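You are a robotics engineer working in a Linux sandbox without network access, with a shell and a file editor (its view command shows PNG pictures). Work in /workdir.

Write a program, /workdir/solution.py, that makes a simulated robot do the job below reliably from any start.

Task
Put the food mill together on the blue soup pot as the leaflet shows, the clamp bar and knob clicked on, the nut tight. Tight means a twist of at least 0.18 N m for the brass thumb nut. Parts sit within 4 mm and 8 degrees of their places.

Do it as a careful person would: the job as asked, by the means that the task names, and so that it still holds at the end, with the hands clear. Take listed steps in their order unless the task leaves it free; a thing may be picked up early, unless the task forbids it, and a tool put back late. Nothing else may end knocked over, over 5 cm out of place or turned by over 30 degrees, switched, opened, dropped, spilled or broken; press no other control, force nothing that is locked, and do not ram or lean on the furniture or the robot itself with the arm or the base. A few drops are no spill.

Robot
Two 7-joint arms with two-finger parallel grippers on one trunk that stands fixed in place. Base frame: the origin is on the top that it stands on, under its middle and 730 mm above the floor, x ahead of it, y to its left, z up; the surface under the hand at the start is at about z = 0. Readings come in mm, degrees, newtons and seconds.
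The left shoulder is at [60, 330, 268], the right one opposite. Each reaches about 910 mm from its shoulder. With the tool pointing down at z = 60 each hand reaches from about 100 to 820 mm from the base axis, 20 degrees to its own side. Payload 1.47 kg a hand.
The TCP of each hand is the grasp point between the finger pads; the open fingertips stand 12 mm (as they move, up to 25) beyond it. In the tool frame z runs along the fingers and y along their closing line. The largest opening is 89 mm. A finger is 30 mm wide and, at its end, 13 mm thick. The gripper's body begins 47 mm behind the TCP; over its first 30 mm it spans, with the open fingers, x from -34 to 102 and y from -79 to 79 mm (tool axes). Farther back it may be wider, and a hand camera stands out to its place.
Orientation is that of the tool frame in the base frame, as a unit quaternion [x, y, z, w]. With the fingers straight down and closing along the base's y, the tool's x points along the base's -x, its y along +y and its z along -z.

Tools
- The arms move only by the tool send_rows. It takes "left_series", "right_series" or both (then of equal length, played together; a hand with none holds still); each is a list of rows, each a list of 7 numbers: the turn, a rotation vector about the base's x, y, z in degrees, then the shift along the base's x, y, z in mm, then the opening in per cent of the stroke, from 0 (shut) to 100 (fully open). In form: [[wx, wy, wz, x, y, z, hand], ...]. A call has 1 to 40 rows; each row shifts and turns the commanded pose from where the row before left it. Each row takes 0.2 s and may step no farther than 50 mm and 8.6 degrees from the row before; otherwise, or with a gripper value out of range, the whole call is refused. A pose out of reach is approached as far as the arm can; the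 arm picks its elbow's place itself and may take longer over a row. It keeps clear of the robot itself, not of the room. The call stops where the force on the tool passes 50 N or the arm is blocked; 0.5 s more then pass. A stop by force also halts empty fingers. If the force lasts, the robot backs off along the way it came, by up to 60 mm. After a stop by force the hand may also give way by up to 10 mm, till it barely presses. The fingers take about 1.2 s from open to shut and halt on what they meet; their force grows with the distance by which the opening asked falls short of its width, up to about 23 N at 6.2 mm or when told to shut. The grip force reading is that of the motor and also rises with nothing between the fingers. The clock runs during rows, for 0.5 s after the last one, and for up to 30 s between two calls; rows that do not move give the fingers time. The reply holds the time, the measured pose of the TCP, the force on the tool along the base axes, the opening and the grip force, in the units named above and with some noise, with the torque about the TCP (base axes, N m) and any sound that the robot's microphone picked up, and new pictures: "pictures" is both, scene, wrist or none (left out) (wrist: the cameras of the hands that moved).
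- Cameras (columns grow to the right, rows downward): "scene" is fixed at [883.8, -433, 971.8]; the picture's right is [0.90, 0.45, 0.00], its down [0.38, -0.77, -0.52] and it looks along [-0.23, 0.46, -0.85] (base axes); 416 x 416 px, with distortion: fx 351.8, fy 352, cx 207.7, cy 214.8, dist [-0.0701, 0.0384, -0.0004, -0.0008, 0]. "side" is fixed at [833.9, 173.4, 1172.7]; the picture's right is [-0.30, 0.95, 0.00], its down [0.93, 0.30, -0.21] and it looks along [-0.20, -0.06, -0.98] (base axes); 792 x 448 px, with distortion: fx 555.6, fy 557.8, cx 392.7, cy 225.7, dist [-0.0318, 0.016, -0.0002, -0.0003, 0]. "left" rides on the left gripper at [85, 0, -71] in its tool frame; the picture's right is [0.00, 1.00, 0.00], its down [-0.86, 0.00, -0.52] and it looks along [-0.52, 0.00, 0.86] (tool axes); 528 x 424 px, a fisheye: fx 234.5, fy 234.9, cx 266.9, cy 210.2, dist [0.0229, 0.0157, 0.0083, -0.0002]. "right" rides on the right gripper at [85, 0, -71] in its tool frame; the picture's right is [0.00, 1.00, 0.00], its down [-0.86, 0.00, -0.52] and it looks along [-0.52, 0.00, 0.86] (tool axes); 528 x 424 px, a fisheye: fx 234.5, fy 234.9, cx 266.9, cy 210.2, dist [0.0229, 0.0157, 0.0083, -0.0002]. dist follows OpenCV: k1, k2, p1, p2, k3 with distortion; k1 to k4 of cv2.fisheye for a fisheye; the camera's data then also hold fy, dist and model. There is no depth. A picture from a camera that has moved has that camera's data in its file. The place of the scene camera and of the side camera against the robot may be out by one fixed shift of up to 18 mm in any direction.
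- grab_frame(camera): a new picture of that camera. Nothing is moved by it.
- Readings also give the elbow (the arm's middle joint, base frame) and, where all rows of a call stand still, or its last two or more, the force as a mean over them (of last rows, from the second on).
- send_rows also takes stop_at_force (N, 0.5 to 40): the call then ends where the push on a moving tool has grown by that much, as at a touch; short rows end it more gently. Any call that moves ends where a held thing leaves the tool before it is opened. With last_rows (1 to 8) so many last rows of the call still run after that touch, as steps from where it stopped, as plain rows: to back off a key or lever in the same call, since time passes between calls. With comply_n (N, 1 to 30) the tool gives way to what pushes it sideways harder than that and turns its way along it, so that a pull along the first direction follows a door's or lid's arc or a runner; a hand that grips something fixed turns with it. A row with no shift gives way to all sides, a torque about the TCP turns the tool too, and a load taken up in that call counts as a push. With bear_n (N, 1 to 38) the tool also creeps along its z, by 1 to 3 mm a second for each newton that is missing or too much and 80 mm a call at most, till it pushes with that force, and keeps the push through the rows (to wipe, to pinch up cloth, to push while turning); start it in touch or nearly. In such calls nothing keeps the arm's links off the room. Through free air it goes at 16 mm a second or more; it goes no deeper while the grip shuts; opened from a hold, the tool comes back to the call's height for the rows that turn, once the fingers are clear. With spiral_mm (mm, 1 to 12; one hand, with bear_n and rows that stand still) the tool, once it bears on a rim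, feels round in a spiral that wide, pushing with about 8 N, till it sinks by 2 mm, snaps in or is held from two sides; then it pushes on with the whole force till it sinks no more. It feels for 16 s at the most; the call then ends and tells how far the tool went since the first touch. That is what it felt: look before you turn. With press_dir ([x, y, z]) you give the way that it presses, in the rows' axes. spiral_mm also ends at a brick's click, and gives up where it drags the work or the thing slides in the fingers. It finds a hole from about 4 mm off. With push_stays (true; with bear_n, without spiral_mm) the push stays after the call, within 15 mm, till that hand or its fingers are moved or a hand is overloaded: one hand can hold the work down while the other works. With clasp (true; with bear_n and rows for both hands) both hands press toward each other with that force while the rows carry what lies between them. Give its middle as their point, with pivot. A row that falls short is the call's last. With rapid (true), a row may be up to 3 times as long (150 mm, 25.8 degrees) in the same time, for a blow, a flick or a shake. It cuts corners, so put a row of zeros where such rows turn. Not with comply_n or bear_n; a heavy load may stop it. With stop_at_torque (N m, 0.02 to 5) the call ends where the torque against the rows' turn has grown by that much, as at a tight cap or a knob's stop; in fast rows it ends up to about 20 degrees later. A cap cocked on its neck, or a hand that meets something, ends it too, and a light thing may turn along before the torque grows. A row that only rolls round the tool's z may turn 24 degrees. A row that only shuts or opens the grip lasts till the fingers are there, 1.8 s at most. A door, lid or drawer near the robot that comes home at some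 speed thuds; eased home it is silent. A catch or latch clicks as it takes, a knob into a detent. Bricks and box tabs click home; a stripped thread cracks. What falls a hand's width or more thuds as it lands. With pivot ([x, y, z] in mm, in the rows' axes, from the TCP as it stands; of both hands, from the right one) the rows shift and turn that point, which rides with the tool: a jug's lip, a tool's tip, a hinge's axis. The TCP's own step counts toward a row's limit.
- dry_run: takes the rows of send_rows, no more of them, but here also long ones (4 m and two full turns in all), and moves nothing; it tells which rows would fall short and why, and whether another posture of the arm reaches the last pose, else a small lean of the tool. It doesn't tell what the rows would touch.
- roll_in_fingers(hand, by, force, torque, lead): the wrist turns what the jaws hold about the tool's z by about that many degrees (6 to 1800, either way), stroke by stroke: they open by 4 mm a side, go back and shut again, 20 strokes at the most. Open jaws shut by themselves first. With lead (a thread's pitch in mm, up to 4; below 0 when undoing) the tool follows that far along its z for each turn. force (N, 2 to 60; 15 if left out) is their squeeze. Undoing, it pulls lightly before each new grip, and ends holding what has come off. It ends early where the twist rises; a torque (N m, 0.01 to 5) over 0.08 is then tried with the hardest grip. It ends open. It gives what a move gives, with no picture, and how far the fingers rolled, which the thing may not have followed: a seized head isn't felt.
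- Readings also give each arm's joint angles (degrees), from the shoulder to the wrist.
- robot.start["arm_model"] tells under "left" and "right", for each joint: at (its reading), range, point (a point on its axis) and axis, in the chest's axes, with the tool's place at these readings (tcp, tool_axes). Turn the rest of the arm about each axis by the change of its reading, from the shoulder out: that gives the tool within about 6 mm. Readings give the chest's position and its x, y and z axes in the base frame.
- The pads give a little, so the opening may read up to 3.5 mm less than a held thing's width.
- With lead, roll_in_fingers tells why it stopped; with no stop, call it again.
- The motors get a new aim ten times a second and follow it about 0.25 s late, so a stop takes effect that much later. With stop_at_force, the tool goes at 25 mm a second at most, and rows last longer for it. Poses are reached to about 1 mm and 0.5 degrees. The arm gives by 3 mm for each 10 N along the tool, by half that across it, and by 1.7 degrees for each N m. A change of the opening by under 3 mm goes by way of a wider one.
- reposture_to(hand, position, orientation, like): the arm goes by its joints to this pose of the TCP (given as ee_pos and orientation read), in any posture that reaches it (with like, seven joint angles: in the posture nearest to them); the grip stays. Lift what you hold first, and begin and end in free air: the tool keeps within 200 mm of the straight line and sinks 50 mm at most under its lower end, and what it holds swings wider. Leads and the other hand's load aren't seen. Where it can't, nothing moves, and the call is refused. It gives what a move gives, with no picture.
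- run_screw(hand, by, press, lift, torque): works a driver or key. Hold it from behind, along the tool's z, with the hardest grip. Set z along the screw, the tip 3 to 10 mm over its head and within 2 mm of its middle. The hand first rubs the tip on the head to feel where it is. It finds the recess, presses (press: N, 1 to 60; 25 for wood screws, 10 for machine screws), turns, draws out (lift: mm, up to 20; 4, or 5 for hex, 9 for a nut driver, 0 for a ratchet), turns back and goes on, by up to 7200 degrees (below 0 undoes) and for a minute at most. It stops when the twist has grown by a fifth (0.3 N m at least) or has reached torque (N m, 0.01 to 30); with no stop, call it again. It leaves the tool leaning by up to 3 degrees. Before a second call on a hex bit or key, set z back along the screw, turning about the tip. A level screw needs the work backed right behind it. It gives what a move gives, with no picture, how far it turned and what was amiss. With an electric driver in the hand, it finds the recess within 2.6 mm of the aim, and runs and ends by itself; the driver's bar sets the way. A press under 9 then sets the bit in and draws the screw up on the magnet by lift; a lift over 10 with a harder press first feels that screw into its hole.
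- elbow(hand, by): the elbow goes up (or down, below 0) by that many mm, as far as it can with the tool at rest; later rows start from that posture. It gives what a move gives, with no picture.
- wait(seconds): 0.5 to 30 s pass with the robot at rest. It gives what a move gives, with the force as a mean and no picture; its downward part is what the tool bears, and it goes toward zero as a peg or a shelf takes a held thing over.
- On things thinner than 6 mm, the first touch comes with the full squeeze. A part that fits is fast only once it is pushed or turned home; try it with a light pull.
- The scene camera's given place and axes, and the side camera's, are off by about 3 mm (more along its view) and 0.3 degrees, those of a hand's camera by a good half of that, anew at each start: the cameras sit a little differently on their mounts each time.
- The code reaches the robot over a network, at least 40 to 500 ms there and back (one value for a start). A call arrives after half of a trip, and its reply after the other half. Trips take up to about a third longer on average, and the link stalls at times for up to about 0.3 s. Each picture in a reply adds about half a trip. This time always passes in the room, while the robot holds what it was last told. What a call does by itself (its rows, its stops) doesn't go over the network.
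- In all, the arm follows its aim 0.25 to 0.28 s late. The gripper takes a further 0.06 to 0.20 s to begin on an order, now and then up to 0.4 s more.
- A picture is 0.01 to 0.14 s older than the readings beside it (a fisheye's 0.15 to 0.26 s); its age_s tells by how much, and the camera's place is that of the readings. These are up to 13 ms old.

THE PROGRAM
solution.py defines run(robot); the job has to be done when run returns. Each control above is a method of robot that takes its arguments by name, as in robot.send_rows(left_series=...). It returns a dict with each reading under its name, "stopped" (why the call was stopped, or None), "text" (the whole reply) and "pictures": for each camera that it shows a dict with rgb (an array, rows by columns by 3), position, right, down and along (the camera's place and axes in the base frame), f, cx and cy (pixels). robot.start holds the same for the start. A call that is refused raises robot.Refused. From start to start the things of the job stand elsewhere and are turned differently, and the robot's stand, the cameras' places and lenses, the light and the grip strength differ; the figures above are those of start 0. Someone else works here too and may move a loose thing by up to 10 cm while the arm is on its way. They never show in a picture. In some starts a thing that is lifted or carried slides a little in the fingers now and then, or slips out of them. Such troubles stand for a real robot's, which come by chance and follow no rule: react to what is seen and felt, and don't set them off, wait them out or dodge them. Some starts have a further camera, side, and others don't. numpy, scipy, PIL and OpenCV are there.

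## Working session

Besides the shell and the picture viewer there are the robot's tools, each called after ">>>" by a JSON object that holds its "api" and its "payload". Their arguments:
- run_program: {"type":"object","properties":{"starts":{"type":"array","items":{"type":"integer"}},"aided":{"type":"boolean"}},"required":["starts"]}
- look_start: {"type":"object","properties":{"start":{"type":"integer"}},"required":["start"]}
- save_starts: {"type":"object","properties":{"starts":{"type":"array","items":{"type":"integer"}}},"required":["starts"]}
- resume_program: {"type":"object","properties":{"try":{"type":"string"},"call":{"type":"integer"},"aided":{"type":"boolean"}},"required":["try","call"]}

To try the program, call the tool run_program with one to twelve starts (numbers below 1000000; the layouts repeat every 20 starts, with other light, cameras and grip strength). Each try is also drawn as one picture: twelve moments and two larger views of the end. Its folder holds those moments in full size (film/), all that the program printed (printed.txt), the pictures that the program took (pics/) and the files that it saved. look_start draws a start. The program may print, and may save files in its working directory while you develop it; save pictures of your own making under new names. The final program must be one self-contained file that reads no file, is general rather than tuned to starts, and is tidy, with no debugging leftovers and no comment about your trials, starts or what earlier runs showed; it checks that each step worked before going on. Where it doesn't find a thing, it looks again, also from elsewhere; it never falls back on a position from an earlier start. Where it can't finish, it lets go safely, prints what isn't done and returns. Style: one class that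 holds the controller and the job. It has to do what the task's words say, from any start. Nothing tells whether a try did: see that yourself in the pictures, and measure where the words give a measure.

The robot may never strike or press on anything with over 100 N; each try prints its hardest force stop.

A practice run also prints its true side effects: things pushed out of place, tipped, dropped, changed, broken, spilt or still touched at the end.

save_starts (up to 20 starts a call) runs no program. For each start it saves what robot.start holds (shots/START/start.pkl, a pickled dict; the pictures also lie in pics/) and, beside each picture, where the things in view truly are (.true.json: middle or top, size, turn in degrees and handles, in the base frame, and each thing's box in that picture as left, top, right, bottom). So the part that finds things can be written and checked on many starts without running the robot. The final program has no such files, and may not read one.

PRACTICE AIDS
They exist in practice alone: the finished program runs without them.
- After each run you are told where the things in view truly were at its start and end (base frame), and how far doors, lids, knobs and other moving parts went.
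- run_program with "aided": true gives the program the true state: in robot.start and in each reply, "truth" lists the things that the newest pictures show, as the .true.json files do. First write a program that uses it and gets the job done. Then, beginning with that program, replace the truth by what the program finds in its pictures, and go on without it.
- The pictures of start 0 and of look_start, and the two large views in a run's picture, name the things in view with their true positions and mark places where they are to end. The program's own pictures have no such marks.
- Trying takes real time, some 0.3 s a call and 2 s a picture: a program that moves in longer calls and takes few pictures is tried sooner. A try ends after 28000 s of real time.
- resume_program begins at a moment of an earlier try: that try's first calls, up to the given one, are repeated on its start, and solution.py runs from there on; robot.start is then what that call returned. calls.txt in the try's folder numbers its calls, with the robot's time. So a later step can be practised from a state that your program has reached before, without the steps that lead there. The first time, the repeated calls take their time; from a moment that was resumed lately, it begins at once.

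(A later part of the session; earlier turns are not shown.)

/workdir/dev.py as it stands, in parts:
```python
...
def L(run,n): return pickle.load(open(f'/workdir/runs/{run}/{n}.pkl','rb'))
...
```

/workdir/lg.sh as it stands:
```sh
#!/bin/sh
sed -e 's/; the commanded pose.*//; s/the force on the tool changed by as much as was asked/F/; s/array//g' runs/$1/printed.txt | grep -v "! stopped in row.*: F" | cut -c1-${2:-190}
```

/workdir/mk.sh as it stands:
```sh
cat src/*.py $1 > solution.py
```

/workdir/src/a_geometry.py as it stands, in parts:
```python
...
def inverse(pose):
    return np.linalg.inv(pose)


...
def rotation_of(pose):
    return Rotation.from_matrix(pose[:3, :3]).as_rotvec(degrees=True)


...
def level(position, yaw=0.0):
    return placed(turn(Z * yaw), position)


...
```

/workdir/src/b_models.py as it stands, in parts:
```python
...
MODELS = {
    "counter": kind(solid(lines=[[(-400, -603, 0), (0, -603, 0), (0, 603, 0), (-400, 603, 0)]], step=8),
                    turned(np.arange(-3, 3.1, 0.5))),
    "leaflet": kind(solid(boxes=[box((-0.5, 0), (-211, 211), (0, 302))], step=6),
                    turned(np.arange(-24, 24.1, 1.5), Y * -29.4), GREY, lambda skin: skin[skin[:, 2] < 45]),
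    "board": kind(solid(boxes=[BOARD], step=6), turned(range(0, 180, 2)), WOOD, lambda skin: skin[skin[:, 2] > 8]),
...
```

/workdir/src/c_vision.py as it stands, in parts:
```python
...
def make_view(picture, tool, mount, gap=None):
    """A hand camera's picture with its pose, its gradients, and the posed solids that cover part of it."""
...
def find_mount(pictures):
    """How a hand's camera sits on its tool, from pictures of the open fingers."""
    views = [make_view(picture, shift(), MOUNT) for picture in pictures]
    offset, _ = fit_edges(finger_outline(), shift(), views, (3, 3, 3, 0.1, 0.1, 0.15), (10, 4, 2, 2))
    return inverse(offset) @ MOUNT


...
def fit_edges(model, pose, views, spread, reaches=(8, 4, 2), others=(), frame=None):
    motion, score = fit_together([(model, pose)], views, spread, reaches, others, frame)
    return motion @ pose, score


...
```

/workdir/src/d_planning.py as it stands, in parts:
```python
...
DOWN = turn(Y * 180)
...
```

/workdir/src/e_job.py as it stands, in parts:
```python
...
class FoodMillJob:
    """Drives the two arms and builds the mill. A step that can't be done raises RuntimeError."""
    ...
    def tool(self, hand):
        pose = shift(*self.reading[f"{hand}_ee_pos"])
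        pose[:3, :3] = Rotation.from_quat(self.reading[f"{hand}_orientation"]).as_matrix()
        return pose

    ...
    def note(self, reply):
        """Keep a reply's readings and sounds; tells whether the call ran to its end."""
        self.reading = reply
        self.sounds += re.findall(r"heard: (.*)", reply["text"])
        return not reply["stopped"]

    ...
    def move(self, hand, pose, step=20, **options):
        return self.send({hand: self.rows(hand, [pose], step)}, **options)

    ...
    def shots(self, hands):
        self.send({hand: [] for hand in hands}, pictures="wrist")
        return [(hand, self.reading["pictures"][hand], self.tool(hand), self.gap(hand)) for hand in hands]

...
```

```bash
cd /workdir && ls runs; ls runs/012_start9; ./lg.sh 012_start9 200 | head -150
```

```text
002_start0
003_start0
004_start8
005_start0
005_start20
005_start40
006_start8
007_start8
008_start8
009_start8
010_start0
010_start1
010_start2
010_start3
010_start4
010_start5
010_start6
010_start7
010_start8
010_start9
011_start10
011_start11
011_start12
011_start13
011_start14
011_start15
011_start16
011_start17
011_start18
011_start19
012_start0
012_start3
012_start4
012_start9
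calls.txt
film
film.png
log.pkl
pics
printed.txt
solution.py
16s #7 survey (0,)
59s #13 search hopper 0.56 [ 475.3 -193.3    9.4] y-84.8 t0.3 [err [-0.1 -0.7  1. ] y-85 t0]
59s #13 APPROACH hopper right final=True cost 17.8 w6 gap 22 grip [-79.3 -14.   60.5] pitch 18 goalyaw -15 j [ 40   9  -2 124 -20  55  35]
77s #21   grip True moved(tool) [-1.1 -4.2  6.1] [ 2.  -0.5  0.4] 0.29 gap 3.8 [err [-0.8 -3.  -1. ] y-86 t5]
77s #21 pick_up True gap 3.8
87s #25   grip True moved(tool) [ 0.  -0.3 -0.1] [ 0.3 -0.3 -0.5] 0.31 gap 3.8 [err [ 2.5 -1.2 -1.6] y-15 t2]
87s #25   track True [0.79, 0.81] pot [ 0.3 -0.7  0.2] pot [ 0.3 -0.7  0.2] [592.3  23.2   0.2] y-0.0 t0.0
95s #31     settle 4 [ 1.  -0.4  0.8] -> [ 0.4 -0.5 -0.6] [ 0.1 -0.2 -0. ]
98s #32     guarded True left [0.7 0.  1.6] F [0.1, 0.9, -0.6] part [593.3  22.8  68.4] y-15.0 t0.4
98s #32 lower True [593.3  22.8  68.4] y-15.0 t0.4 aim [592.3  23.2  70.5] y-15.0 t0.0
108s #38   track False [0.18, 0.13] pot [0. 0. 0.] pot [0. 0. 0.] [592.3  23.2   0.2] y-0.0 t0.0
108s #38 SITS hopper True [0.62, 0.62] ('[591.5  24.1  70.5] y-15.6 t0.4', 'off', ([-0.8,  0.9,  0.1]), '[err [0.4 0.3 1.2] y-16 t0]')
122s #43 search disc 0.75 [520.8 260.7   7.7] y120.0 t0.5 [err [-0.3  0.8 -1.4] y120 t0]
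122s #43 APPROACH disc left final=True cost 5.5 w11.6 gap 27.6 grip [-0.  0. 29.] pitch 0 goalyaw 135 j [ -9  10  18 130  -5  39 -74]
133s #50   grip True moved(tool) [0.1 0.  0. ] [-0.2  0.2  0. ] 0.62 gap 12.1 [err [ 0.2  0.9 -0.9] y119 t0]
133s #50 pick_up True gap 12.1
143s #54   grip True moved(tool) [ 0.1 -0.1  0.5] [-0.  -0.4  0. ] 0.61 gap 12.1 [err [ 0.1  1.1 -2.1] y113 t1]
143s #54   track True [0.47, 0.49] pot [-0.7  0.5 -0.1] hopper [-0.8  0.6 -0. ] [590.6  24.7  70.5] y-15.9 t0.1
153s #59     guarded False left [-0.1  0.3  3.5] F [1.2, 0.6, -0.7] part [590.7  25.   72.5] y135.3 t0.3
153s #59 lower True [590.7  25.   72.5] y135.3 t0.3 aim [590.6  24.7  73. ] y135.0 t0.1
164s #65   track True [0.37, 0.42] pot [-0.   0.1 -0.2] hopper [ 0.   0.1 -0.4] [590.7  24.8  70.1] y-15.9 t0.3
164s #65 SITS disc True [0.5, 0.5] ('[590.9  24.7  73. ] y135.0 t1.2', 'off', ([ 0.3, -0.1,  0.4]), '[err [ 0.8  1.  -1.2] y113 t0]')
173s #69 search paddle 0.63 [360.  411.2   1.8] y16.7 t15.9 [err [-0.9  0.2 -1. ] y16 t16]
173s #69 APPROACH paddle left final=True cost 6.8 w12.4 gap 28.4 grip [ 2.7 -0.  78.5] pitch 20 goalyaw -106 j [-17 -21   7 154  -2  53   8]
185s #76     settle 4 [ 0.5 -0.1  2.2] -> [0.  0.3 0.4] [-0.  -0.   0.1]
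189s #79   grip True moved(tool) [-0.4  0.1 -0.1] [-0.4 -0.1 -0.5] 0.57 gap 13.0 [err [-1.5 -0.1 -0.9] y16 t16]
189s #79 pick_up True gap 13.0
201s #83   grip True moved(tool) [ 0.3 -0.1 -0.4] [ 0.3 -0.   0.5] 0.59 gap 13.0 [err [-0.1  1.1 -0.5] y-106 t1]
201s #83   track True [0.32, 0.31] pot [0.7 0.3 0.1] disc [0.7 0.3 0.1] [591.6  25.1  73.1] y135.0 t1.1
211s #89     settle 4 [-0.8  0.3 -0.3] -> [ 0.6 -0.6  1.3] [ 0.1 -0.1 -0.1]
214s #90     guarded False left [ 0.6 -0.2  3.8] F [0.7, -0.5, 0.1] part [592.4  25.   76.1] y-106.1 t1.2
214s #90 lower True [592.4  25.   76.1] y-106.1 t1.2 aim [591.6  25.1  76.3] y-106.0 t1.1
224s #96   track True [0.3, 0.37] pot [ 0.1  0.3 -0. ] disc [1.  1.6 0.1] [592.6  26.7  73.2] y134.8 t1.1
224s #96 SITS paddle True [0.57, 0.57] ('[592.3  24.4  76.2] y-106.1 t0.3', 'off', ([-0.2, -2.4, -0.3]), '[err [0.1 0.6 0.5] y-106 t0]')
239s #101 search spring 0.29 [ 584.8 -273.2    7.6] y-0.0 t3.2 [err [-0.  -0.4 -1.4] y128 t0]
239s #101 APPROACH spring None
258s #109 survey (0,)
258s #109 search bar 0.72 [526.1 469.8   7. ] y131.3 t2.5 [err [ 0.7 -0.7 -2.9] y131 t0]
258s #109 search knob 0.62 [430.2 -23.7   0.9] y-0.0 t4.9 [err [ 0.5 -0.8  0.8] y-90 t0]
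258s #109 search nut 0.70 [ 561.6 -403.3    6.9] y-89.6 t39.0 [err [ 0.9 -0.2 -2.1] y164 t36]
258s #109 search crank 0.47 [708.8 278.6  -2.3] y75.9 t2.7 [err [ 0.6 -1.3 -1.6] y76 t0]
258s #109 search spring 0.56 [ 584.6 -271.5   37.5] y71.3 t176.8 [err [ 0.1 -0.1 -1.5] y128 t0]
277s #114 search spring 0.56 [ 586.  -273.8    7. ] y-0.1 t2.5 [err [ 0.8 -1.1 -2. ] y128 t0]
277s #114 APPROACH spring right final=True cost 6.4 w19.6 gap 35.6 grip [ 0.  -0.  29.1] pitch 0 goalyaw 105 j [ 28  21 -21 116   6  43 -92]
288s #121     settle 4 [ 0.1 -0.5  2.5] -> [-0.2 -0.3 -0.6] [-0.2  0.4 -0.3]
293s #124   grip True moved(tool) [-0.6 -0.1 -0.2] [ 0.4 -1.2  0.1] 0.52 gap 19.5 [err [ 0.7 -1.9 -2.3] y129 t0]
293s #124 pick_up True gap 19.5
302s #128   grip True moved(tool) [0.2 0.1 0.1] [-0.1  0.2 -0. ] 0.55 gap 19.5 [err [ 0.3 -1.3 -2.7] y124 t3]
302s #128   track True [0.4, 0.66] pot [-0.3 -1.   0.5] paddle [-0.4 -0.5  0.2] [592.   23.8  76.4] y-105.9 t0.2
309s #133     settle 4 [-0.9  0.1  0.7] -> [-0.   0.7  0.1] [ 0.3 -0.1  0.1]
317s #138     settle 4 [-0.2  0.  -0.8] -> [-0.   0.2 -0.2] [ 0.2  0.3 -0.4]
319s #139     guarded False left [-0.3 -0.4 47.6] F [0.7, -0.2, 0.2] part [591.5  23.6 163. ] y104.6 t0.2
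323s #142     guarded False left [ 0.3 -0.1 47.8] F [0.0, -0.6, 0.2] part [592.2  23.7 163.2] y105.1 t0.4
328s #146     settle 4 [-0.6 -0.2 -5.2] -> [ 0.2  0.2 -0.7] [0.  0.3 0.1]
330s #147     guarded False left [ 0.4 -0.1 47.8] F [-0.3, -0.4, 0.0] part [593.1  23.9 163.2] y105.1 t0.3
336s #151     settle 4 [ 2.5 -0.2 -5.2] -> [ 0.3  0.5 -0.2] [ 0.2 -0.2  0.2]
338s #152     guarded False left [ 0.8  0.4 47.9] F [0.1, 0.2, 1.0] part [591.6  24.3 163.3] y105.2 t0.4
342s #156     settle 4 [-0.6 -0.6 -5.1] -> [-0.3 -0.6 -0.3] [ 0.1 -0.3 -0.3]
344s #157     guarded False left [ 0.3 -0.2 47.8] F [0.3, -0.1, 1.4] part [592.8  24.6 163.2] y104.7 t0.3
349s #161     settle 4 [ 1.4  1.4 -5.2] -> [-0.   0.4  0.2] [ 0.  -0.2 -0.1]
351s #162     guarded False left [-0.1  0.2 47.7] F [-0.2, 0.5, 0.4] part [591.4  23.3 163.1] y104.9 t0.3
357s #166     settle 4 [-0.  -1.7 -5.3] -> [ 0.1 -0.6  0.3] [-0.2  0.1 -0.2]
359s #167     guarded False left [ 0.5 -0.5 47.7] F [0.2, -0.2, 0.9] part [591.9  24.1 163.1] y104.8 t0.4
364s #171     settle 4 [-0.4  1.1 -5.3] -> [-0.1 -0.3  1. ] [-0.1 -0.4  0.2]
369s #172 lower True [592.4  23.2 114.1] y104.6 t0.2 aim [591.9  23.9 119.4] y105.0 t0.2
380s #178   track True [0.39, 0.67] pot [-0.1  0.4  0. ] paddle [ 0.4  1.1 -0.1] [592.3  24.9  76.3] y-106.3 t0.2
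380s #178 SITS spring True [0.57, 0.51] ('[592.4  24.4 107.2] y105.0 t2.0', 'off', ([ 0.2, -0.4, -0.1]), '[err [ 0.5 -0.  -1.8] y129 t0]')
392s #183 search bar 0.73 [525.  470.4   7.2] y131.3 t0.5 [err [-0.1  0.3 -2.7] y131 t0]
392s #183 APPROACH bar left final=True cost 5.5 w26.6 gap 42.6 grip [-0.   0.  33.4] pitch 0 goalyaw 164 j [-20  12   4 126  -4  40 -62]
403s #190     settle 4 [ 0.1 -0.3  2.6] -> [-0.1  0.1  0.4] [-0.   0.3  0.1]
408s #193   grip True moved(tool) [ 0.2  0.1 -0.5] [-0.1  0.2  0.1] 0.74 gap 26.5 [err [ 0.   0.5 -1.6] y131 t0]
408s #193 pick_up True gap 26.5
419s #197   grip True moved(tool) [0.1 0.2 0.2] [-0.6  0.7  0. ] 0.77 gap 26.5 [err [-0.1 -0.3 -1.7] y164 t0]
419s #197   track True [0.37, 0.53] pot [-0.3 -0.1 -0.4] paddle [ 0.1  0.3 -0.4] [592.4  25.3  75.9] y-106.2 t0.3
427s #203     settle 4 [ 0.4 -0.4 -0.4] -> [-0.4 -0.1 -0.2] [ 0.1 -0.2  0. ]
435s #208     settle 4 [ 0.3 -0.4  0.1] -> [ 0.5  0.3 -0.2] [-0.2  0.3 -0.1]
443s #214     settle 4 [-0.4 -0.1 -0.2] -> [ 0.4 -0.4 -0.9] [0.1 0.1 0.5]
445s #215    ! heard: snap
445s #215     guarded False left [-0.5  0.4  2.9] F [-1.4, -0.8, -1.6] part [590.3  24.7 129.3] y164.1 t0.4
445s #215 lower True [590.3  24.7 129.3] y164.1 t0.4 aim [590.6  24.5 130.5] y164.3 t0.0
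445s #215 click True [590.3  24.7 129.3] y164.1 t0.4
456s #221   track True [0.34, 0.54] pot [ 0.2 -0.7 -0.3] paddle [ 0.  -0.9 -0.3] [592.4  24.4  75.6] y-106.4 t0.1
456s #221 SITS bar True [0.7, 0.7] ('[590.8  23.6 129.8] y164.5 t0.9', 'off', ([-1.7, -0.8, -0.3]), '[err [-0.2 -0.2 -2. ] y164 t0]')
465s #225 search crank 0.47 [708.2 279.6  -1.4] y75.6 t1.9 [err [ 0.3 -0.2 -1.1] y76 t0]
465s #225 APPROACH crank left final=True cost 12.3 w7.6 gap 23.6 grip [62.  -0.  28.9] pitch 0 goalyaw -106 j [ 0 44 -1 78 -1 56 46]
476s #232     settle 4 [-0.2  0.1  3.3] -> [ 0.7 -0.1  1.3] [-0.2  0.1  0.3]
481s #235   grip True moved(tool) [-0.8 -0.1 -0.4] [ 0.1 -1.7  0.3] 0.43 gap 8.1 [err [-0.1 -1.5 -1.6] y73 t0]
481s #235 pick_up True gap 8.1
494s #239   grip True moved(tool) [-0.1  0.1 -0.1] [ 0.2 -0.3 -0.1] 0.37 gap 8.1 [err [-1.   0.9 -1.1] y-109 t1]
494s #239   track True [0.46, 0.56] pot [ 0.7 -0.1  0.1] paddle [-0.1 -0.8  0.3] [592.3  23.6  75.9] y-105.7 t0.8
504s #246     settle 4 [-0.4  0.3  0.6] -> [-0.4  0.1 -0.5] [0.  0.2 0.3]
511s #251     settle 4 [ 0.6  0.6 -0.2] -> [-0.1 -0.9 -0.5] [ 0.2 -0.  -0.1]
512s #252     guarded False left [-0.5 -0.1 17.3] F [0.3, 1.6, -0.3] part [590.8  24.3 177.1] y-105.5 t0.9
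516s #255     guarded False left [-0.1  0.3 17.7] F [0.3, 0.4, -0.5] part [591.4  24.7 177.7] y-105.9 t0.5
521s #259     settle 4 [-0.9  0.2 -2.3] -> [ 0.1  0.1 -0.3] [-0.1  0.2  0.1]
524s #260     guarded False left [-0.9  0.3  3.7] F [0.4, 0.6, 0.2] part [591.5  24.9 163.9] y-105.6 t0.7
524s #260 lower True [591.5  24.9 163.9] y-105.6 t0.7 aim [591.4  24.4 163.9] y-105.7 t0.8
534s #266   track True [0.42, 0.53] pot [-0.2 -0.2  0.1] paddle [-0.7 -0.2  0.3] [591.7  23.4  76.2] y-104.0 t0.3
534s #266 SITS crank True [0.49, 0.49] ('[592.1  24.1 164.3] y-104.6 t3.1', 'off', ([0.8, 0.5, 0. ]), '[err [ 0.1  0.1 -0.5] y-105 t4]')
549s #271 search nut 0.74 [ 560.7 -403.7    6.6] y-89.0 t35.8 [err [ 0.2 -0.2 -2.1] y164 t36]
549s #271 APPROACH nut right final=True cost 11.7 w26.6 gap 42.6 grip [-3.5  0.  27.6] pitch 10 goalyaw -30 j [  10   37  -41  102   50   75 -146]
562s #278   grip True moved(tool) [ 0.1 -0.1 -0. ] [ 0.1 -0.1 -0.1] 0.71 gap 27.6 [err [ 0.1 -0.4 -1.8] y164 t35]
562s #278 pick_up True gap 27.6
572s #282   grip True moved(tool) [-0.2 -0.   0. ] [ 0.1 -1.1 -0. ] 0.85 gap 27.6 [err [ 0.6 -1.  -1.6] y-147 t1]
572s #282   track True [0.47, 0.72] pot [0.1 0.3 0.4] paddle [0.4 0.6 0.6] [592.1  24.   76.8] y-104.4 t0.2
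581s #288     settle 4 [-0.1 -0.3  0.5] -> [0.9 0.1 1.2] [ 0.1 -0.2 -0.2]
583s #289     guarded False left [-0.3  0.   2.9] F [0.5, -1.1, -0.2] part [591.5  24.  184.7] y-29.7 t0.4
583s #289 lower True [591.5  24.  184.7] y-29.7 t0.4 aim [591.7  23.9 185.8] y-30.0 t0.2
593s #295   track True [0.49, 0.76] pot [0.2 0.1 0.1] paddle [-0.7  0.8  0. ] [591.3  24.9  76.9] y-103.8 t0.6
593s #295 SITS nut True [0.82, 0.82] ('[591.4  24.4 185.1] y-29.7 t1.3', 'off', ([ 1.1, -0.1, -0.7]), '[err [ 0.2  0.5 -0.1] y-146 t0]')
611s #301     settle 4 [-0.9  0.8 -0.3] -> [ 0.  -0.4  1. ] [ 0.5 -0.1 -0.1]
667s #308    ! fingers rolled: 720.0
667s #308    ! strokes: 5
686s #317     settle 4 [ 0.2  0.5 -0.3] -> [-0.2 -0.3  0.2] [-0.  -0.1 -0. ]
728s #318    ! fingers rolled: 720.0
728s #318    ! strokes: 5
748s #327     settle 4 [-0.6 -0.1  0.3] -> [ 0.5 -0.6 -0.3] [ 0.4  0.1 -0.3]
801s #328    ! fingers rolled: 720.0
801s #328    ! strokes: 7
829s #335    ! fingers rolled: 12.0
829s #335    ! strokes: 2
829s #335    ! stopped: the twist at the wrist rose to the torque asked for
835s #338 tightened [592.9  24.2 176.2] y-29.7 t1.1 {'name': 'brass thumb nut', 'centre': [595.0, 25.0, 187.0], 'size': [28.0, 27.0, 16.0], 'yaw': -153.0, 'tilt': 0, 'foot_top_z': [179.0, 196.0]}
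851s #343 search knob 0.68 [430.3 -20.4  -3. ] y-0.1 t1.5 [err [-0.4  1.2 -3.1] y-90 t0]
851s #343 APPROACH knob left final=True cost 4.7 w25.6 gap 41.6 grip [ 0.  -0.  29.5] pitch 0 goalyaw -45 j [ 22  14  21 112   0  56 -14]
868s #353   grip True moved(tool) [ 0.4 -0.1 -1.9] [0.2 1.4 0. ] 0.44 gap 26.5 [err [-0.7  0.7 -0.7] y-90 t0]
868s #353 pick_up True gap 26.5
877s #357   grip True moved(tool) [ 0.3 -0.  -0. ] [-0.1  0.5  0. ] 0.64 gap 26.5 [err [-0.3  0.6 -1.2] y-84 t3]
877s #357   track True [0.42, 0.37] pot [ 2.4  0.9 -0.4] crank [ 2.7  2.4 -0.7] [595.2  26.9 164.1] y-108.3 t2.0
885s #363     settle 4 [0.5 0.4 0.6] -> [ 0.   0.7 -0.2] [-0.2 -0.   0.4]
888s #364    ! heard: snap
888s #364     guarded False left [-0.1 -1.4  6.7] F [-1.3, -1.6, -1.0] part [575.6 -33.3 168.4] y-45.2 t2.0
888s #364 lower True [575.6 -33.3 168.4] y-45.2 t2.0 aim [575.7 -32.1 165.6] y-45.0 t2.0
888s #364 click True [575.6 -33.3 168.4] y-45.2 t2.0
898s #370   track True [0.4, 0.34] pot [ 0.3  0.1 -0.3] crank [ 0.3  0.1 -0.3] [595.4  27.  163.8] y-108.1 t2.0
898s #370 SITS knob False [0.75, 0.76] ('[576.7 -33.4 169.3] y-45.2 t0.4', 'off', ([ 0.7, -1.3,  4. ]), '[err [-0.3  0.4 -0.7] y-84 t0]')
905s #374 search knob 0.77 [576.8 -33.9 169.6] y-45.2 t0.3 [err [-0.2  0.  -0.4] y-84 t0]
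905s #374 APPROACH knob left final=True cost 4.6 w25.6 gap 41.6 grip [ 0.   0.  29.5] pitch 0 goalyaw -105 j [26 34 15 66 -9 81 -2]
919s #382   grip True moved(tool) [0.9 1.2 1.1] [-2.8  2.7  0.4] 0.41 gap 26.3 [err [ 0.5  0.8 -0.3] y-84 t5]
919s #382 pick_up True gap 26.3
926s #386   grip True moved(tool) [1.  0.8 0.2] [-2.2  3.2  0.3] 0.37 gap 26.8 [err [ 0.2  0.3 -1. ] y-90 t3]
926s #386   track False [0.13, 0.14] pot [0. 0. 0.] crank [0. 0. 0.] [595.4  27.  163.8] y-108.1 t2.0
933s #390   grip True moved(tool) [1.  0.5 0.3] [-1.4  3.6  0.1] 0.41 gap 27.5 [err [ 0.1  0.3 -0.9] y-91 t4]
933s #390   track False [0.08, 0.11] pot [0. 0. 0.] crank [0. 0. 0.] [595.4  27.  163.8] y-108.1 t2.0
941s #394   grip True moved(tool) [1.  0.3 0.1] [-1.   3.7 -0.1] 0.39 gap 27.5 [err [-0.5  0.2 -0.3] y-92 t3]
941s #394   track False [0.13, 0.14] pot [0. 0. 0.] crank [0. 0. 0.] [595.4  27.  163.8] y-108.1 t2.0
Traceback (most recent call last):
  File "solution.py", line 1421, in run
    _run(robot)
    ~~~~^^^^^^^
```

```bash
cd /workdir && cat runs/012_start9/calls.txt | cut -c1-260 | sed -n 10,45p; cat start0/pics/000_scene.json; ls start0/pics
```

```text
10 54.1 s send_rows
11 55.4 s send_rows
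12 57.5 s send_rows
13 58.7 s send_rows
14 66.3 s send_rows
15 67.4 s send_rows
16 69.9 s send_rows
17 71.1 s send_rows
18 72.2 s send_rows
19 74.0 s send_rows
20 75.7 s send_rows
21 76.9 s send_rows
22 81.8 s send_rows
23 83.0 s send_rows
24 85.4 s send_rows
25 86.6 s send_rows
26 88.2 s send_rows
27 90.2 s send_rows
28 91.3 s send_rows
29 92.5 s send_rows
30 93.6 s send_rows
31 94.7 s send_rows
32 97.8 s send_rows
33 99.2 s send_rows
34 101.1 s send_rows
35 103.7 s send_rows
36 104.8 s send_rows
37 106.8 s send_rows
38 107.9 s send_rows
39 113.2 s send_rows
40 116.9 s send_rows
41 118.1 s send_rows
42 120.3 s send_rows
43 121.5 s send_rows
44 124.1 s send_rows
45 125.2 s send_rows
{"position": [883.8, -433.0, 971.8], "right": [0.8953, 0.4454, 0.0], "down": [0.3807, -0.7652, -0.5191], "along": [-0.2312, 0.4648, -0.8547], "f": 351.8, "cx": 207.7, "cy": 214.8, "fy": 352.0, "dist": [-0.0701, 0.0384, -0.0004, -0.0008, 0], "model": "radial", "age_s": 0.116}000_left.json
000_left.png
000_right.json
000_right.png
000_scene.json
000_scene.png
000_side.json
000_side.png
```

```bash
cd /workdir && cat > exp5.py <<'EOF'


def run(robot):
    np.set_printoptions(precision=2, suppress=True, linewidth=200)
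    J = FoodMillJob(robot); h = 'left'
    goal = level((560, 100, 220), 30) @ DOWN
    J.move(h, goal)
    def e(): return np.r_[(J.tool(h) - goal)[:3, 3], rotation_of(J.tool(h) @ inverse(goal))]
    def raw(rows, **k): J.note(robot.send_rows(left_series=[[0, 0, 0, *map(float, r), 100] for r in rows], **k))
    out = open('exp.txt', 'w')
    def P(*a): print(*a, file=out, flush=True)
    P('arrive', e())
    for i in range(4):
        raw([(0, 0, 0)]); P('zero', e())
    for i in range(2):
        J.note(robot.wait(seconds=1)); P('wait', e())
    for ax in np.eye(3):
        for s in (1, -1):
            for i in range(6):
                raw([ax * 0.3 * s]); P('step', ax * s, e())
    for i in range(3):
        raw([(0, 0, 5)] * 2); P('up', e())
        raw([(0, 0, -5)] * 2); P('down', e())
    for i in range(3):
        raw([(0, 0, 5)] * 2, stop_at_force=3); P('g up', e())
        raw([(0, 0, -5)] * 2, stop_at_force=3); P('g down', e())
    for i in range(3):
        raw([(5, 0, 0)] * 2); P('x+', e())
        raw([(-5, 0, 0)] * 2); P('x-', e())
    for i in range(8):
        J.move(h, goal, 8); P('settle', e())
    for i in range(8):
        raw([-e()[:3] * 0.5]); P('half', e())
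    for i in range(8):
        raw([-e()[:3]]); P('full, no turn', e())
    print(J.reading['text'])
EOF
sh mk.sh exp5.py
```

```text
(no output)
```

>>> {"api": "run_program", "payload": {"starts": [0], "aided": true}}

```text
start 0: the program ran to its end; ended at 87 s after 85 calls; force stops 0; side effects: none; picture: runs/013_start0/film.png
truly, at the start (base frame, mm): enamel soup pot middle [458.0, 177.0, 45.0], turned -172.0 degrees; mill hopper middle [485.0, -150.0, 44.0], turned -90.0 degrees; sieve disc middle [481.0, 386.0, 22.0], turned 71.0 degrees; mill paddle middle [370.0, 564.0, 62.0], turned 105.0 degrees; coil spring middle [626.0, -343.0, 15.0], turned 176.0 degrees; crank arm middle [641.0, 536.0, 28.0], turned -97.0 degrees; clamp bar middle [633.0, 271.0, 20.0], turned 109.0 degrees; brass thumb nut middle [690.0, 133.0, 8.0], turned -134.0 degrees; crank knob middle [601.0, -241.0, 28.0], turned 142.0 degrees; beech board middle [530.0, -140.0, 5.0], turned 90.0 degrees; leaflet middle [221.0, 256.0, 133.0], turned 91.0 degrees; beech board middle [522.0, 462.0, 15.0], turned 86.0 degrees
truly, at the end (base frame, mm): enamel soup pot middle [458.0, 177.0, 45.0], turned -172.0 degrees; mill hopper middle [485.0, -150.0, 44.0], turned -90.0 degrees; sieve disc middle [481.0, 386.0, 22.0], turned 71.0 degrees; mill paddle middle [370.0, 564.0, 62.0], turned 105.0 degrees; coil spring middle [626.0, -343.0, 15.0], turned 176.0 degrees; crank arm middle [641.0, 536.0, 28.0], turned -97.0 degrees; clamp bar middle [633.0, 271.0, 20.0], turned 109.0 degrees; brass thumb nut middle [690.0, 133.0, 8.0], turned -134.0 degrees; crank knob middle [601.0, -241.0, 28.0], turned 142.0 degrees; beech board middle [530.0, -140.0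, 5.0], turned 90.0 degrees; leaflet middle [221.0, 256.0, 133.0], turned 91.0 degrees; beech board middle [522.0, 462.0, 15.0], turned 86.0 degrees
time_s: 86.8
left_ee_pos: [560.5, 100.2, 220.3]
left_orientation: [-0.26, 0.966, 0.001, -0.001]
left_wrist_force: [0.7, -0.1, -0.9]
left_ft_torque: [0.01, 0.01, 0.01]
left_finger_gap: 89.0
left_gripper_force: 0.0
left_joint angles: [37.9, 16.4, -15.1, 98.0, 4.6, 66.3, -128.3]
left_elbow: [175.2, 259.5, 536.5]
right_ee_pos: [437.4, -151.6, 285.6]
right_orientation: [-0.001, 1.0, 0.0, 0.0]
right_wrist_force: [0.2, 0.0, 0.9]
right_ft_torque: [0.01, -0.01, -0.01]
right_finger_gap: 88.8
right_gripper_force: 0.0
right_joint angles: [83.2, -19.8, -50.6, 119.4, -15.8, 74.0, -141.2]
right_elbow: [92.4, -400.0, 552.4]
left joints allow a turn about the tool's z of: [50.0, -330.0]
chest position: [0.1, 0.1, 267.9]
chest axes: [[1.0, 0.0, 0.0], [0.0, 1.0, 0.0], [0.0, 0.0, 1.0]]
```

```bash
cd /workdir && cat runs/013_start0/exp.txt
```

```text
arrive [ 0.5  -0.1  -2.   -0.14  0.08 -0.09]
zero [ 0.    0.1  -2.1  -0.14  0.08 -0.2 ]
zero [ 0.    0.1  -2.1  -0.14  0.08 -0.2 ]
zero [ 0.    0.1  -2.1  -0.14  0.08 -0.2 ]
zero [ 0.    0.1  -2.1  -0.14  0.08 -0.2 ]
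wait [ 0.    0.1  -2.1  -0.14  0.08 -0.2 ]
wait [ 0.    0.1  -2.1  -0.14  0.08 -0.2 ]
step [1. 0. 0.] [ 0.1   0.1  -1.2  -0.14  0.08 -0.2 ]
step [1. 0. 0.] [ 0.1   0.1  -1.2  -0.14  0.08 -0.2 ]
step [1. 0. 0.] [ 0.9   0.7   0.   -0.22 -0.06 -0.2 ]
step [1. 0. 0.] [ 1.4  -0.4  -0.4  -0.14  0.08 -0.2 ]
step [1. 0. 0.] [ 1.3  -0.3  -0.4  -0.14  0.08 -0.2 ]
step [1. 0. 0.] [ 1.3  -0.3  -0.4  -0.14  0.08 -0.2 ]
step [-1. -0. -0.] [ 1.3  -0.3  -0.4  -0.14  0.08 -0.2 ]
step [-1. -0. -0.] [ 1.3  -0.3   0.8  -0.22 -0.06 -0.2 ]
step [-1. -0. -0.] [ 1.2  -0.3   0.6  -0.14  0.08 -0.2 ]
step [-1. -0. -0.] [ 0.8   0.7   0.2  -0.14  0.08 -0.2 ]
step [-1. -0. -0.] [ 0.8   0.6   0.3  -0.14  0.08 -0.2 ]
step [-1. -0. -0.] [ 0.7   0.5  -0.7  -0.14  0.08 -0.2 ]
step [0. 1. 0.] [ 0.8   0.5  -0.6  -0.14  0.08 -0.2 ]
step [0. 1. 0.] [ 0.8   0.5  -0.6  -0.14  0.08 -0.2 ]
step [0. 1. 0.] [ 0.8   0.5  -0.6  -0.14  0.08 -0.2 ]
step [0. 1. 0.] [ 0.3   1.6   0.5  -0.22 -0.06 -0.2 ]
step [0. 1. 0.] [ 0.3   1.5   0.3  -0.14  0.08 -0.2 ]
step [0. 1. 0.] [ 0.3   1.5   0.4  -0.14  0.08 -0.2 ]
step [-0. -1. -0.] [ 0.3   1.5   0.4  -0.14  0.08 -0.2 ]
step [-0. -1. -0.] [ 0.8   0.3   1.6  -0.22 -0.06 -0.2 ]
step [-0. -1. -0.] [-0.1   0.    1.   -0.14  0.08 -0.2 ]
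step [-0. -1. -0.] [ 0.    0.    1.1  -0.14  0.08 -0.2 ]
step [-0. -1. -0.] [ 0.    0.    1.1  -0.14  0.08 -0.2 ]
step [-0. -1. -0.] [ 0.    0.    1.1  -0.14  0.08 -0.2 ]
step [0. 0. 1.] [ 0.    0.    1.1  -0.14  0.08 -0.2 ]
step [0. 0. 1.] [ 0.    0.    1.1  -0.14  0.08 -0.2 ]
step [0. 0. 1.] [-0.7  -1.    2.1  -0.14  0.08 -0.2 ]
step [0. 0. 1.] [ 0.3  -0.6   2.3  -0.14  0.08 -0.2 ]
step [0. 0. 1.] [-0.1   0.3   2.1  -0.14  0.08 -0.2 ]
step [0. 0. 1.] [-0.1   0.2   2.2  -0.14  0.08 -0.2 ]
step [-0. -0. -1.] [-0.1   0.2   2.2  -0.14  0.08 -0.2 ]
step [-0. -0. -1.] [-0.1   0.2   2.2  -0.14  0.08 -0.2 ]
step [-0. -0. -1.] [-0.1   0.2   2.2  -0.14  0.08 -0.2 ]
step [-0. -0. -1.] [ 0.2   0.    0.8  -0.14  0.08 -0.2 ]
step [-0. -0. -1.] [ 0.2   0.    1.   -0.14  0.08 -0.2 ]
step [-0. -0. -1.] [ 0.2   0.    1.   -0.14  0.08 -0.2 ]
up [-1.4  -1.   10.   -0.14  0.08 -0.2 ]
down [-1.3  -1.    0.1  -0.14  0.08 -0.2 ]
up [-0.4   0.   11.7  -0.14  0.08 -0.2 ]
down [-1.4  -0.8   1.1  -0.14  0.08 -0.2 ]
up [ 0.5   0.7  10.9  -0.22 -0.06 -0.2 ]
down [-0.5  -1.3   1.   -0.14  0.08 -0.2 ]
g up [-0.7  -0.3  11.8  -0.22 -0.06 -0.2 ]
g down [-0.2  -0.3   0.7  -0.14  0.08 -0.2 ]
g up [-0.1  -0.3  11.9  -0.22 -0.06 -0.2 ]
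g down [-1.1  -0.4  -0.4  -0.14  0.08 -0.2 ]
g up [-1.3  -0.3  11.3  -0.22 -0.06 -0.2 ]
g down [-1.   -0.4   0.4  -0.14  0.08 -0.2 ]
x+ [ 9.7   0.2   0.5  -0.14  0.08 -0.2 ]
x- [-1.2   0.4   1.   -0.14  0.08 -0.2 ]
x+ [ 9.9  -0.1   0.6  -0.14  0.08 -0.2 ]
x- [-2.    0.4   0.2  -0.14  0.08 -0.09]
x+ [ 8.2  -0.3   0.2  -0.14  0.08 -0.2 ]
x- [-1.1   0.3   0.1  -0.22 -0.06 -0.2 ]
settle [ 0.6  -0.1   0.2   0.27  0.31  0.38]
settle [ 0.   -0.9  -0.5   0.09 -0.33 -0.2 ]
settle [ 0.    0.1  -0.4  -0.14  0.08 -0.2 ]
settle [ 0.    0.2   1.   -0.22 -0.06  0.27]
settle [ 0.    0.1  -0.3   0.27  0.31 -0.2 ]
settle [-0.2   0.3   0.   -0.02 -0.36  0.27]
settle [-0.1   0.2  -0.3  -0.14  0.08 -0.2 ]
settle [ 0.   -0.1   0.7  -0.25  0.05 -0.2 ]
half [-0.1  -0.1   0.6  -0.25  0.05 -0.2 ]
half [-0.1  -0.1   0.6  -0.25  0.05 -0.2 ]
half [-0.1  -0.1   0.6  -0.25  0.05 -0.2 ]
half [ 0.5   0.1  -0.3   0.19  0.17  0.27]
half [-0.3  -0.5  -0.4   0.08  0.14  0.13]
half [-0.1  -0.4  -0.2   0.08  0.14  0.13]
half [ 0.4   1.   -0.4   0.08  0.14  0.13]
half [-0.6   0.4   1.1   0.08  0.14  0.13]
full, no turn [ 1.5  -1.1  -0.7   0.08  0.14  0.13]
full, no turn [0.4  0.2  0.4  0.08 0.14 0.13]
full, no turn [ 0.4   0.2  -0.5   0.08  0.14  0.13]
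full, no turn [-0.7  -0.4   0.5   0.08  0.14  0.13]
full, no turn [ 0.4   0.2  -1.    0.08  0.14  0.13]
full, no turn [-0.5  -0.4   0.3   0.08  0.14  0.13]
full, no turn [-0.5  -0.2   0.2   0.08  0.14  0.13]
full, no turn [0.5  0.2  0.3  0.08 0.14 0.13]
```

```bash
cd /workdir && cat > exp5.py <<'EOF'


def run(robot):
    import pickle
    np.set_printoptions(precision=2, suppress=True, linewidth=200)
    J = FoodMillJob(robot); h = 'left'
    goal = level((458, 177, 150), 0) @ DOWN
    J.move(h, goal)
    out = []
    def raw(tag, rows, **k):
        J.note(robot.send_rows(left_series=[[0, 0, 0, *map(float, r), 100] for r in rows], **k))
        _, p, tool, gap = J.shots([h])[0]
        out.append(dict(tag=tag, rows=rows, pic=p, tool=tool, gap=gap, j=J.reading['left_joint angles']))
    raw('zero', [(0, 0, 0)])
    for ax in np.eye(3):
        for s in (1, -1):
            for i in range(6):
                raw(f'step {ax*s}', [ax * 0.3 * s])
    for i in range(3):
        raw('up', [(0, 0, 5)] * 2)
        raw('down', [(0, 0, -5)] * 2)
    pickle.dump(out, open('exp.pkl', 'wb'))
EOF
sh mk.sh exp5.py
```

```text
(no output)
```

>>> {"api": "run_program", "payload": {"starts": [0], "aided": true}}

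```text
start 0: the program ran to its end; ended at 89 s after 87 calls; force stops 0; side effects: none; picture: runs/014_start0/film.png
truly, at the start (base frame, mm): enamel soup pot middle [458.0, 177.0, 45.0], turned -172.0 degrees; mill hopper middle [485.0, -150.0, 44.0], turned -90.0 degrees; sieve disc middle [481.0, 386.0, 22.0], turned 71.0 degrees; mill paddle middle [370.0, 564.0, 62.0], turned 105.0 degrees; coil spring middle [626.0, -343.0, 15.0], turned 176.0 degrees; crank arm middle [641.0, 536.0, 28.0], turned -97.0 degrees; clamp bar middle [633.0, 271.0, 20.0], turned 109.0 degrees; brass thumb nut middle [690.0, 133.0, 8.0], turned -134.0 degrees; crank knob middle [601.0, -241.0, 28.0], turned 142.0 degrees; beech board middle [530.0, -140.0, 5.0], turned 90.0 degrees; leaflet middle [221.0, 256.0, 133.0], turned 91.0 degrees; beech board middle [522.0, 462.0, 15.0], turned 86.0 degrees
truly, at the end (base frame, mm): enamel soup pot middle [458.0, 177.0, 45.0], turned -172.0 degrees; mill hopper middle [485.0, -150.0, 44.0], turned -90.0 degrees; sieve disc middle [481.0, 386.0, 22.0], turned 71.0 degrees; mill paddle middle [370.0, 564.0, 62.0], turned 105.0 degrees; coil spring middle [626.0, -343.0, 15.0], turned 176.0 degrees; crank arm middle [641.0, 536.0, 28.0], turned -97.0 degrees; clamp bar middle [633.0, 271.0, 20.0], turned 109.0 degrees; brass thumb nut middle [690.0, 133.0, 8.0], turned -134.0 degrees; crank knob middle [601.0, -241.0, 28.0], turned 142.0 degrees; leaflet middle [221.0, 256.0, 133.0], turned 91.0 degrees; beech board middle [530.0, -140.0, 5.0], turned 90.0 degrees; beech board middle [522.0, 462.0, 15.0], turned 86.0 degrees
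```

```bash
cd /workdir && cat > t16.py <<'EOF'
from dev import *
D=L('014_start0','exp')
mount=find_mount([d['pic'] for d in D[:6]])
V=[make_view(d['pic'],d['tool'],mount,d['gap']) for d in D]
p0,_=fit_edges(MODELS['pot'],level((458,177,0)),V[:1],(5,5,5,.01,.01,.01),(8,4,2,2))
for d,v in zip(D,V):
    p,s=fit_edges(MODELS['pot'],p0,[v],(5,5,5,.01,.01,.01),(4,2,2))
    print(d['tag'][:18].ljust(18),(d['tool']-D[0]['tool'])[:3,3],rotation_of(d['tool']@inverse(D[0]['tool'])),'apparent pot shift',(p-p0)[:3,3],d['j'])
EOF
OMP_NUM_THREADS=1 python3 t16.py
```

```text
zero               [0. 0. 0.] [0. 0. 0.] apparent pot shift [-0.  0. -0.] [38.1, -2.5, -17.0, 133.4, -1.0, 49.0, -158.1]
step [1. 0. 0.]    [0. 0. 0.] [0. 0. 0.] apparent pot shift [-0.    0.   -0.01] [38.1, -2.5, -17.0, 133.4, -1.0, 49.0, -158.1]
step [1. 0. 0.]    [ 0.8  0.5 -0.2] [0. 0. 0.] apparent pot shift [-0.09  0.07 -0.2 ] [38.1, -2.4, -17.0, 133.3, -0.9, 49.0, -158.3]
step [1. 0. 0.]    [ 0.8  0.5 -0.2] [0. 0. 0.] apparent pot shift [-0.08  0.06 -0.2 ] [38.1, -2.4, -17.0, 133.3, -0.9, 49.0, -158.3]
step [1. 0. 0.]    [ 0.8  0.5 -0.2] [0. 0. 0.] apparent pot shift [-0.1   0.06 -0.19] [38.1, -2.4, -17.0, 133.3, -0.9, 49.0, -158.3]
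step [1. 0. 0.]    [2.  0.2 0. ] [0. 0. 0.] apparent pot shift [-0.24  0.21  0.03] [38.1, -2.1, -17.0, 133.0, -0.8, 49.0, -158.4]
step [1. 0. 0.]    [ 2.   0.2 -0.1] [0. 0. 0.] apparent pot shift [-0.22  0.21 -0.03] [38.1, -2.1, -17.0, 133.0, -0.8, 49.0, -158.4]
step [-1. -0. -0.] [ 2.   0.2 -0.1] [0. 0. 0.] apparent pot shift [-0.24  0.21 -0.05] [38.1, -2.1, -17.0, 133.0, -0.8, 49.0, -158.4]
step [-1. -0. -0.] [ 1.7  0.9 -0.2] [0. 0. 0.] apparent pot shift [-0.06  0.02 -0.07] [38.0, -2.2, -17.1, 133.1, -0.9, 49.0, -158.4]
step [-1. -0. -0.] [ 1.7  0.9 -0.2] [0. 0. 0.] apparent pot shift [-0.06  0.02 -0.1 ] [38.0, -2.2, -17.1, 133.1, -0.9, 49.0, -158.4]
step [-1. -0. -0.] [ 1.7  0.9 -0.2] [0. 0. 0.] apparent pot shift [-0.06  0.02 -0.08] [38.0, -2.2, -17.1, 133.1, -0.9, 49.0, -158.4]
step [-1. -0. -0.] [ 1.1 -0.7 -0.2] [0. 0. 0.] apparent pot shift [-0.18 -0.23 -0.05] [38.1, -2.2, -16.9, 133.1, -0.9, 49.0, -158.2]
step [-1. -0. -0.] [ 0.2 -1.   0.7] [0. 0. 0.] apparent pot shift [-0.19 -0.11 -0.08] [38.1, -2.4, -16.9, 133.2, -0.9, 49.2, -158.1]
step [0. 1. 0.]    [ 1.  -0.3  0.7] [0. 0. 0.] apparent pot shift [-0.27  0.19 -0.06] [38.1, -2.3, -16.9, 133.1, -0.9, 49.2, -158.2]
step [0. 1. 0.]    [0.6 0.4 0.5] [0. 0. 0.] apparent pot shift [-0.21 -0.02 -0.23] [38.0, -2.5, -17.0, 133.2, -1.0, 49.1, -158.2]
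step [0. 1. 0.]    [0.6 0.4 0.5] [0. 0. 0.] apparent pot shift [-0.22 -0.02 -0.23] [38.0, -2.5, -17.0, 133.2, -1.0, 49.1, -158.2]
step [0. 1. 0.]    [0.2 1.4 0.5] [0. 0. 0.] apparent pot shift [-0.18  0.08 -0.21] [38.0, -2.6, -17.0, 133.4, -1.0, 49.1, -158.3]
step [0. 1. 0.]    [-0.2  2.2  0.6] [0. 0. 0.] apparent pot shift [-0.14 -0.02 -0.12] [37.9, -2.7, -17.0, 133.5, -1.1, 49.1, -158.3]
step [0. 1. 0.]    [-0.2  2.2  0.6] [0. 0. 0.] apparent pot shift [-0.15 -0.01 -0.11] [37.9, -2.7, -17.0, 133.5, -1.1, 49.1, -158.3]
step [-0. -1. -0.] [-0.2  2.2  0.6] [0. 0. 0.] apparent pot shift [-0.14 -0.02 -0.1 ] [37.9, -2.7, -17.0, 133.5, -1.1, 49.1, -158.3]
step [-0. -1. -0.] [-0.9  0.7  0.6] [0. 0. 0.] apparent pot shift [-0.39 -0.14 -0.04] [38.0, -2.7, -16.9, 133.5, -1.1, 49.1, -158.2]
step [-0. -1. -0.] [-0.9  0.7  0.6] [0. 0. 0.] apparent pot shift [-0.39 -0.16 -0.05] [38.0, -2.7, -16.9, 133.5, -1.1, 49.1, -158.2]
step [-0. -1. -0.] [0.2 1.2 1.6] [0. 0. 0.] apparent pot shift [-0.16 -0.09 -0.03] [38.0, -2.7, -17.0, 133.3, -1.0, 49.3, -158.3]
step [-0. -1. -0.] [0.7 0.5 1.4] [0. 0. 0.] apparent pot shift [-0.09  0.1  -0.2 ] [38.0, -2.5, -16.9, 133.1, -1.0, 49.3, -158.2]
step [-0. -1. -0.] [0.7 0.5 1.4] [0. 0. 0.] apparent pot shift [-0.09  0.1  -0.21] [38.0, -2.5, -16.9, 133.1, -1.0, 49.3, -158.2]
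step [0. 0. 1.]    [0.7 0.5 1.4] [0. 0. 0.] apparent pot shift [-0.1   0.09 -0.21] [38.0, -2.5, -16.9, 133.1, -1.0, 49.3, -158.2]
step [0. 0. 1.]    [0.7 0.5 1.4] [0. 0. 0.] apparent pot shift [-0.1   0.1  -0.21] [38.0, -2.5, -16.9, 133.1, -1.0, 49.3, -158.2]
step [0. 0. 1.]    [0.7 0.5 1.4] [0. 0. 0.] apparent pot shift [-0.1   0.1  -0.21] [38.0, -2.5, -16.9, 133.1, -1.0, 49.3, -158.2]
step [0. 0. 1.]    [0.7 0.5 1.4] [0. 0. 0.] apparent pot shift [-0.1   0.09 -0.21] [38.0, -2.5, -16.9, 133.1, -1.0, 49.3, -158.2]
step [0. 0. 1.]    [-0.2 -0.1  1.4] [0. 0. 0.] apparent pot shift [-0.13 -0.04 -0.16] [38.0, -2.7, -16.9, 133.3, -1.0, 49.3, -158.1]
step [0. 0. 1.]    [-0.2 -0.1  1.4] [0. 0. 0.] apparent pot shift [-0.11 -0.1  -0.17] [38.0, -2.7, -16.9, 133.3, -1.0, 49.3, -158.1]
step [-0. -0. -1.] [-0.2 -0.1  1.4] [0. 0. 0.] apparent pot shift [-0.12 -0.06 -0.17] [38.0, -2.7, -16.9, 133.3, -1.0, 49.3, -158.1]
step [-0. -0. -1.] [-0.2 -0.1  1.4] [0. 0. 0.] apparent pot shift [-0.12 -0.05 -0.15] [38.0, -2.7, -16.9, 133.3, -1.0, 49.3, -158.1]
step [-0. -0. -1.] [-0.2 -0.1  1.4] [0. 0. 0.] apparent pot shift [-0.11 -0.07 -0.16] [38.0, -2.7, -16.9, 133.3, -1.0, 49.3, -158.1]
step [-0. -0. -1.] [-0.7  0.5  1.5] [0. 0. 0.] apparent pot shift [-0.17 -0.36 -0.09] [38.0, -2.8, -16.9, 133.4, -1.1, 49.3, -158.1]
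step [-0. -0. -1.] [-0.2 -0.1  1.5] [0. 0. 0.] apparent pot shift [-0.1  -0.05 -0.02] [38.0, -2.7, -16.8, 133.3, -1.0, 49.3, -158.1]
step [-0. -0. -1.] [-0.4  0.7  0.5] [0. 0. 0.] apparent pot shift [ 0.13 -0.14  0.01] [38.0, -2.7, -16.9, 133.5, -1.0, 49.1, -158.2]
up                 [ 0.7  0.6 10.6] [0. 0. 0.] apparent pot shift [-0.03  0.08 -0.1 ] [37.9, -3.4, -16.8, 132.5, -1.3, 50.8, -158.0]
down               [0.8 0.1 0.7] [0. 0. 0.] apparent pot shift [-0.24 -0.11 -0.09] [37.8, -2.4, -16.8, 133.2, -0.9, 49.2, -158.3]
up                 [ 2.1  0.1 11.3] [0. 0. 0.] apparent pot shift [ 0.04  0.07 -0.22] [37.8, -3.3, -16.6, 132.1, -1.2, 51.0, -158.0]
down               [ 2.  -0.1  1. ] [0. 0. 0.] apparent pot shift [ 0.03 -0.1   0.11] [37.7, -2.2, -16.6, 132.9, -0.8, 49.2, -158.3]
up                 [-0.9 -0.1 10.2] [0. 0. 0.] apparent pot shift [-0.05 -0.2  -0.23] [37.7, -3.7, -16.4, 132.7, -1.3, 50.8, -157.8]
down               [-0.7 -0.1  0.7] [0. 0. 0.] apparent pot shift [-0.02 -0.02 -0.13] [37.6, -2.7, -16.4, 133.5, -1.0, 49.1, -158.1]
```

```bash
cd /workdir && ./lg.sh 012_start4 330 | grep -v settle | tail -22 | cut -c1-420; grep -m1 "commanded pose" runs/012_start9/printed.txt; echo; ./lg.sh 012_start3 220 | grep -v settle | sed -n '/search spring/,$p' | head -9
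```

```text
    ~~~~~~~~~~~~~~~~~~~~~~^^
  File "solution.py", line 1347, in run
    self.put_on(name)
    ~~~~~~~~~~~^^^^^^
  File "solution.py", line 1283, in put_on
    plan = self.approach(name)
  File "solution.py", line 1371, in g
    r = f(self, *a, **k); after(self, r, *a, **k); return r
  File "solution.py", line 1120, in approach
    self.make_room(hand)
    ~~~~~~~~~~~~~~^^^^^^
  File "solution.py", line 910, in make_room
    self.park(other)
    ~~~~~~~~~^^^^^^^
  File "solution.py", line 898, in park
    self.travel(hand, home)
    ~~~~~~~~~~~^^^^^^^^^^^^
  File "solution.py", line 890, in travel
    raise RuntimeError(f"the {hand} arm's way is blocked")
RuntimeError: the left arm's way is blocked

189s #108 END ['pot', 'hopper', 'disc', 'paddle'] cpu 38
153s #59    ! stopped in row 5 (left hand): the force on the tool changed by as much as was asked; the commanded pose now lies on the row's line, as far along as the tool got

248s #101 search spring 0.53 [593.9  20.9  28.1] y-84.4 t176.4 [err [-1.5 -1.4 -1.8] y-171 t0]
248s #101 APPROACH spring left final=True cost 7.7 w19.6 gap 35.6 grip [-2.6  0.7 30.4] pitch 10 goalyaw -135 j [ 58  44 -44  88  45  65  42]
257s #105     guarded False left [ 2.   1.3 20.8] F [0.8, -0.6, 1.2] None
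260s #107 pick_up False gap 35.1
269s #111 search spring 0.52 [595.7  22.9  -0.7] y-0.0 t3.7 [err [-1.2 -0.6 -0.8] y-171 t0]
269s #111 APPROACH spring left final=True cost 7.4 w19.6 gap 35.6 grip [-2.4  0.  28.9] pitch 10 goalyaw -150 j [ 55  48 -42  78  37  73  42]
278s #115     guarded False left [ 2.5  1.5 21.6] F [-0.2, 0.8, 0.4] None
281s #117 pick_up False gap 35.6
290s #121 search spring 0.51 [595.9  22.8  -1.2] y-0.0 t4.3 [err [-1.1 -0.7 -1.3] y-171 t0]
```

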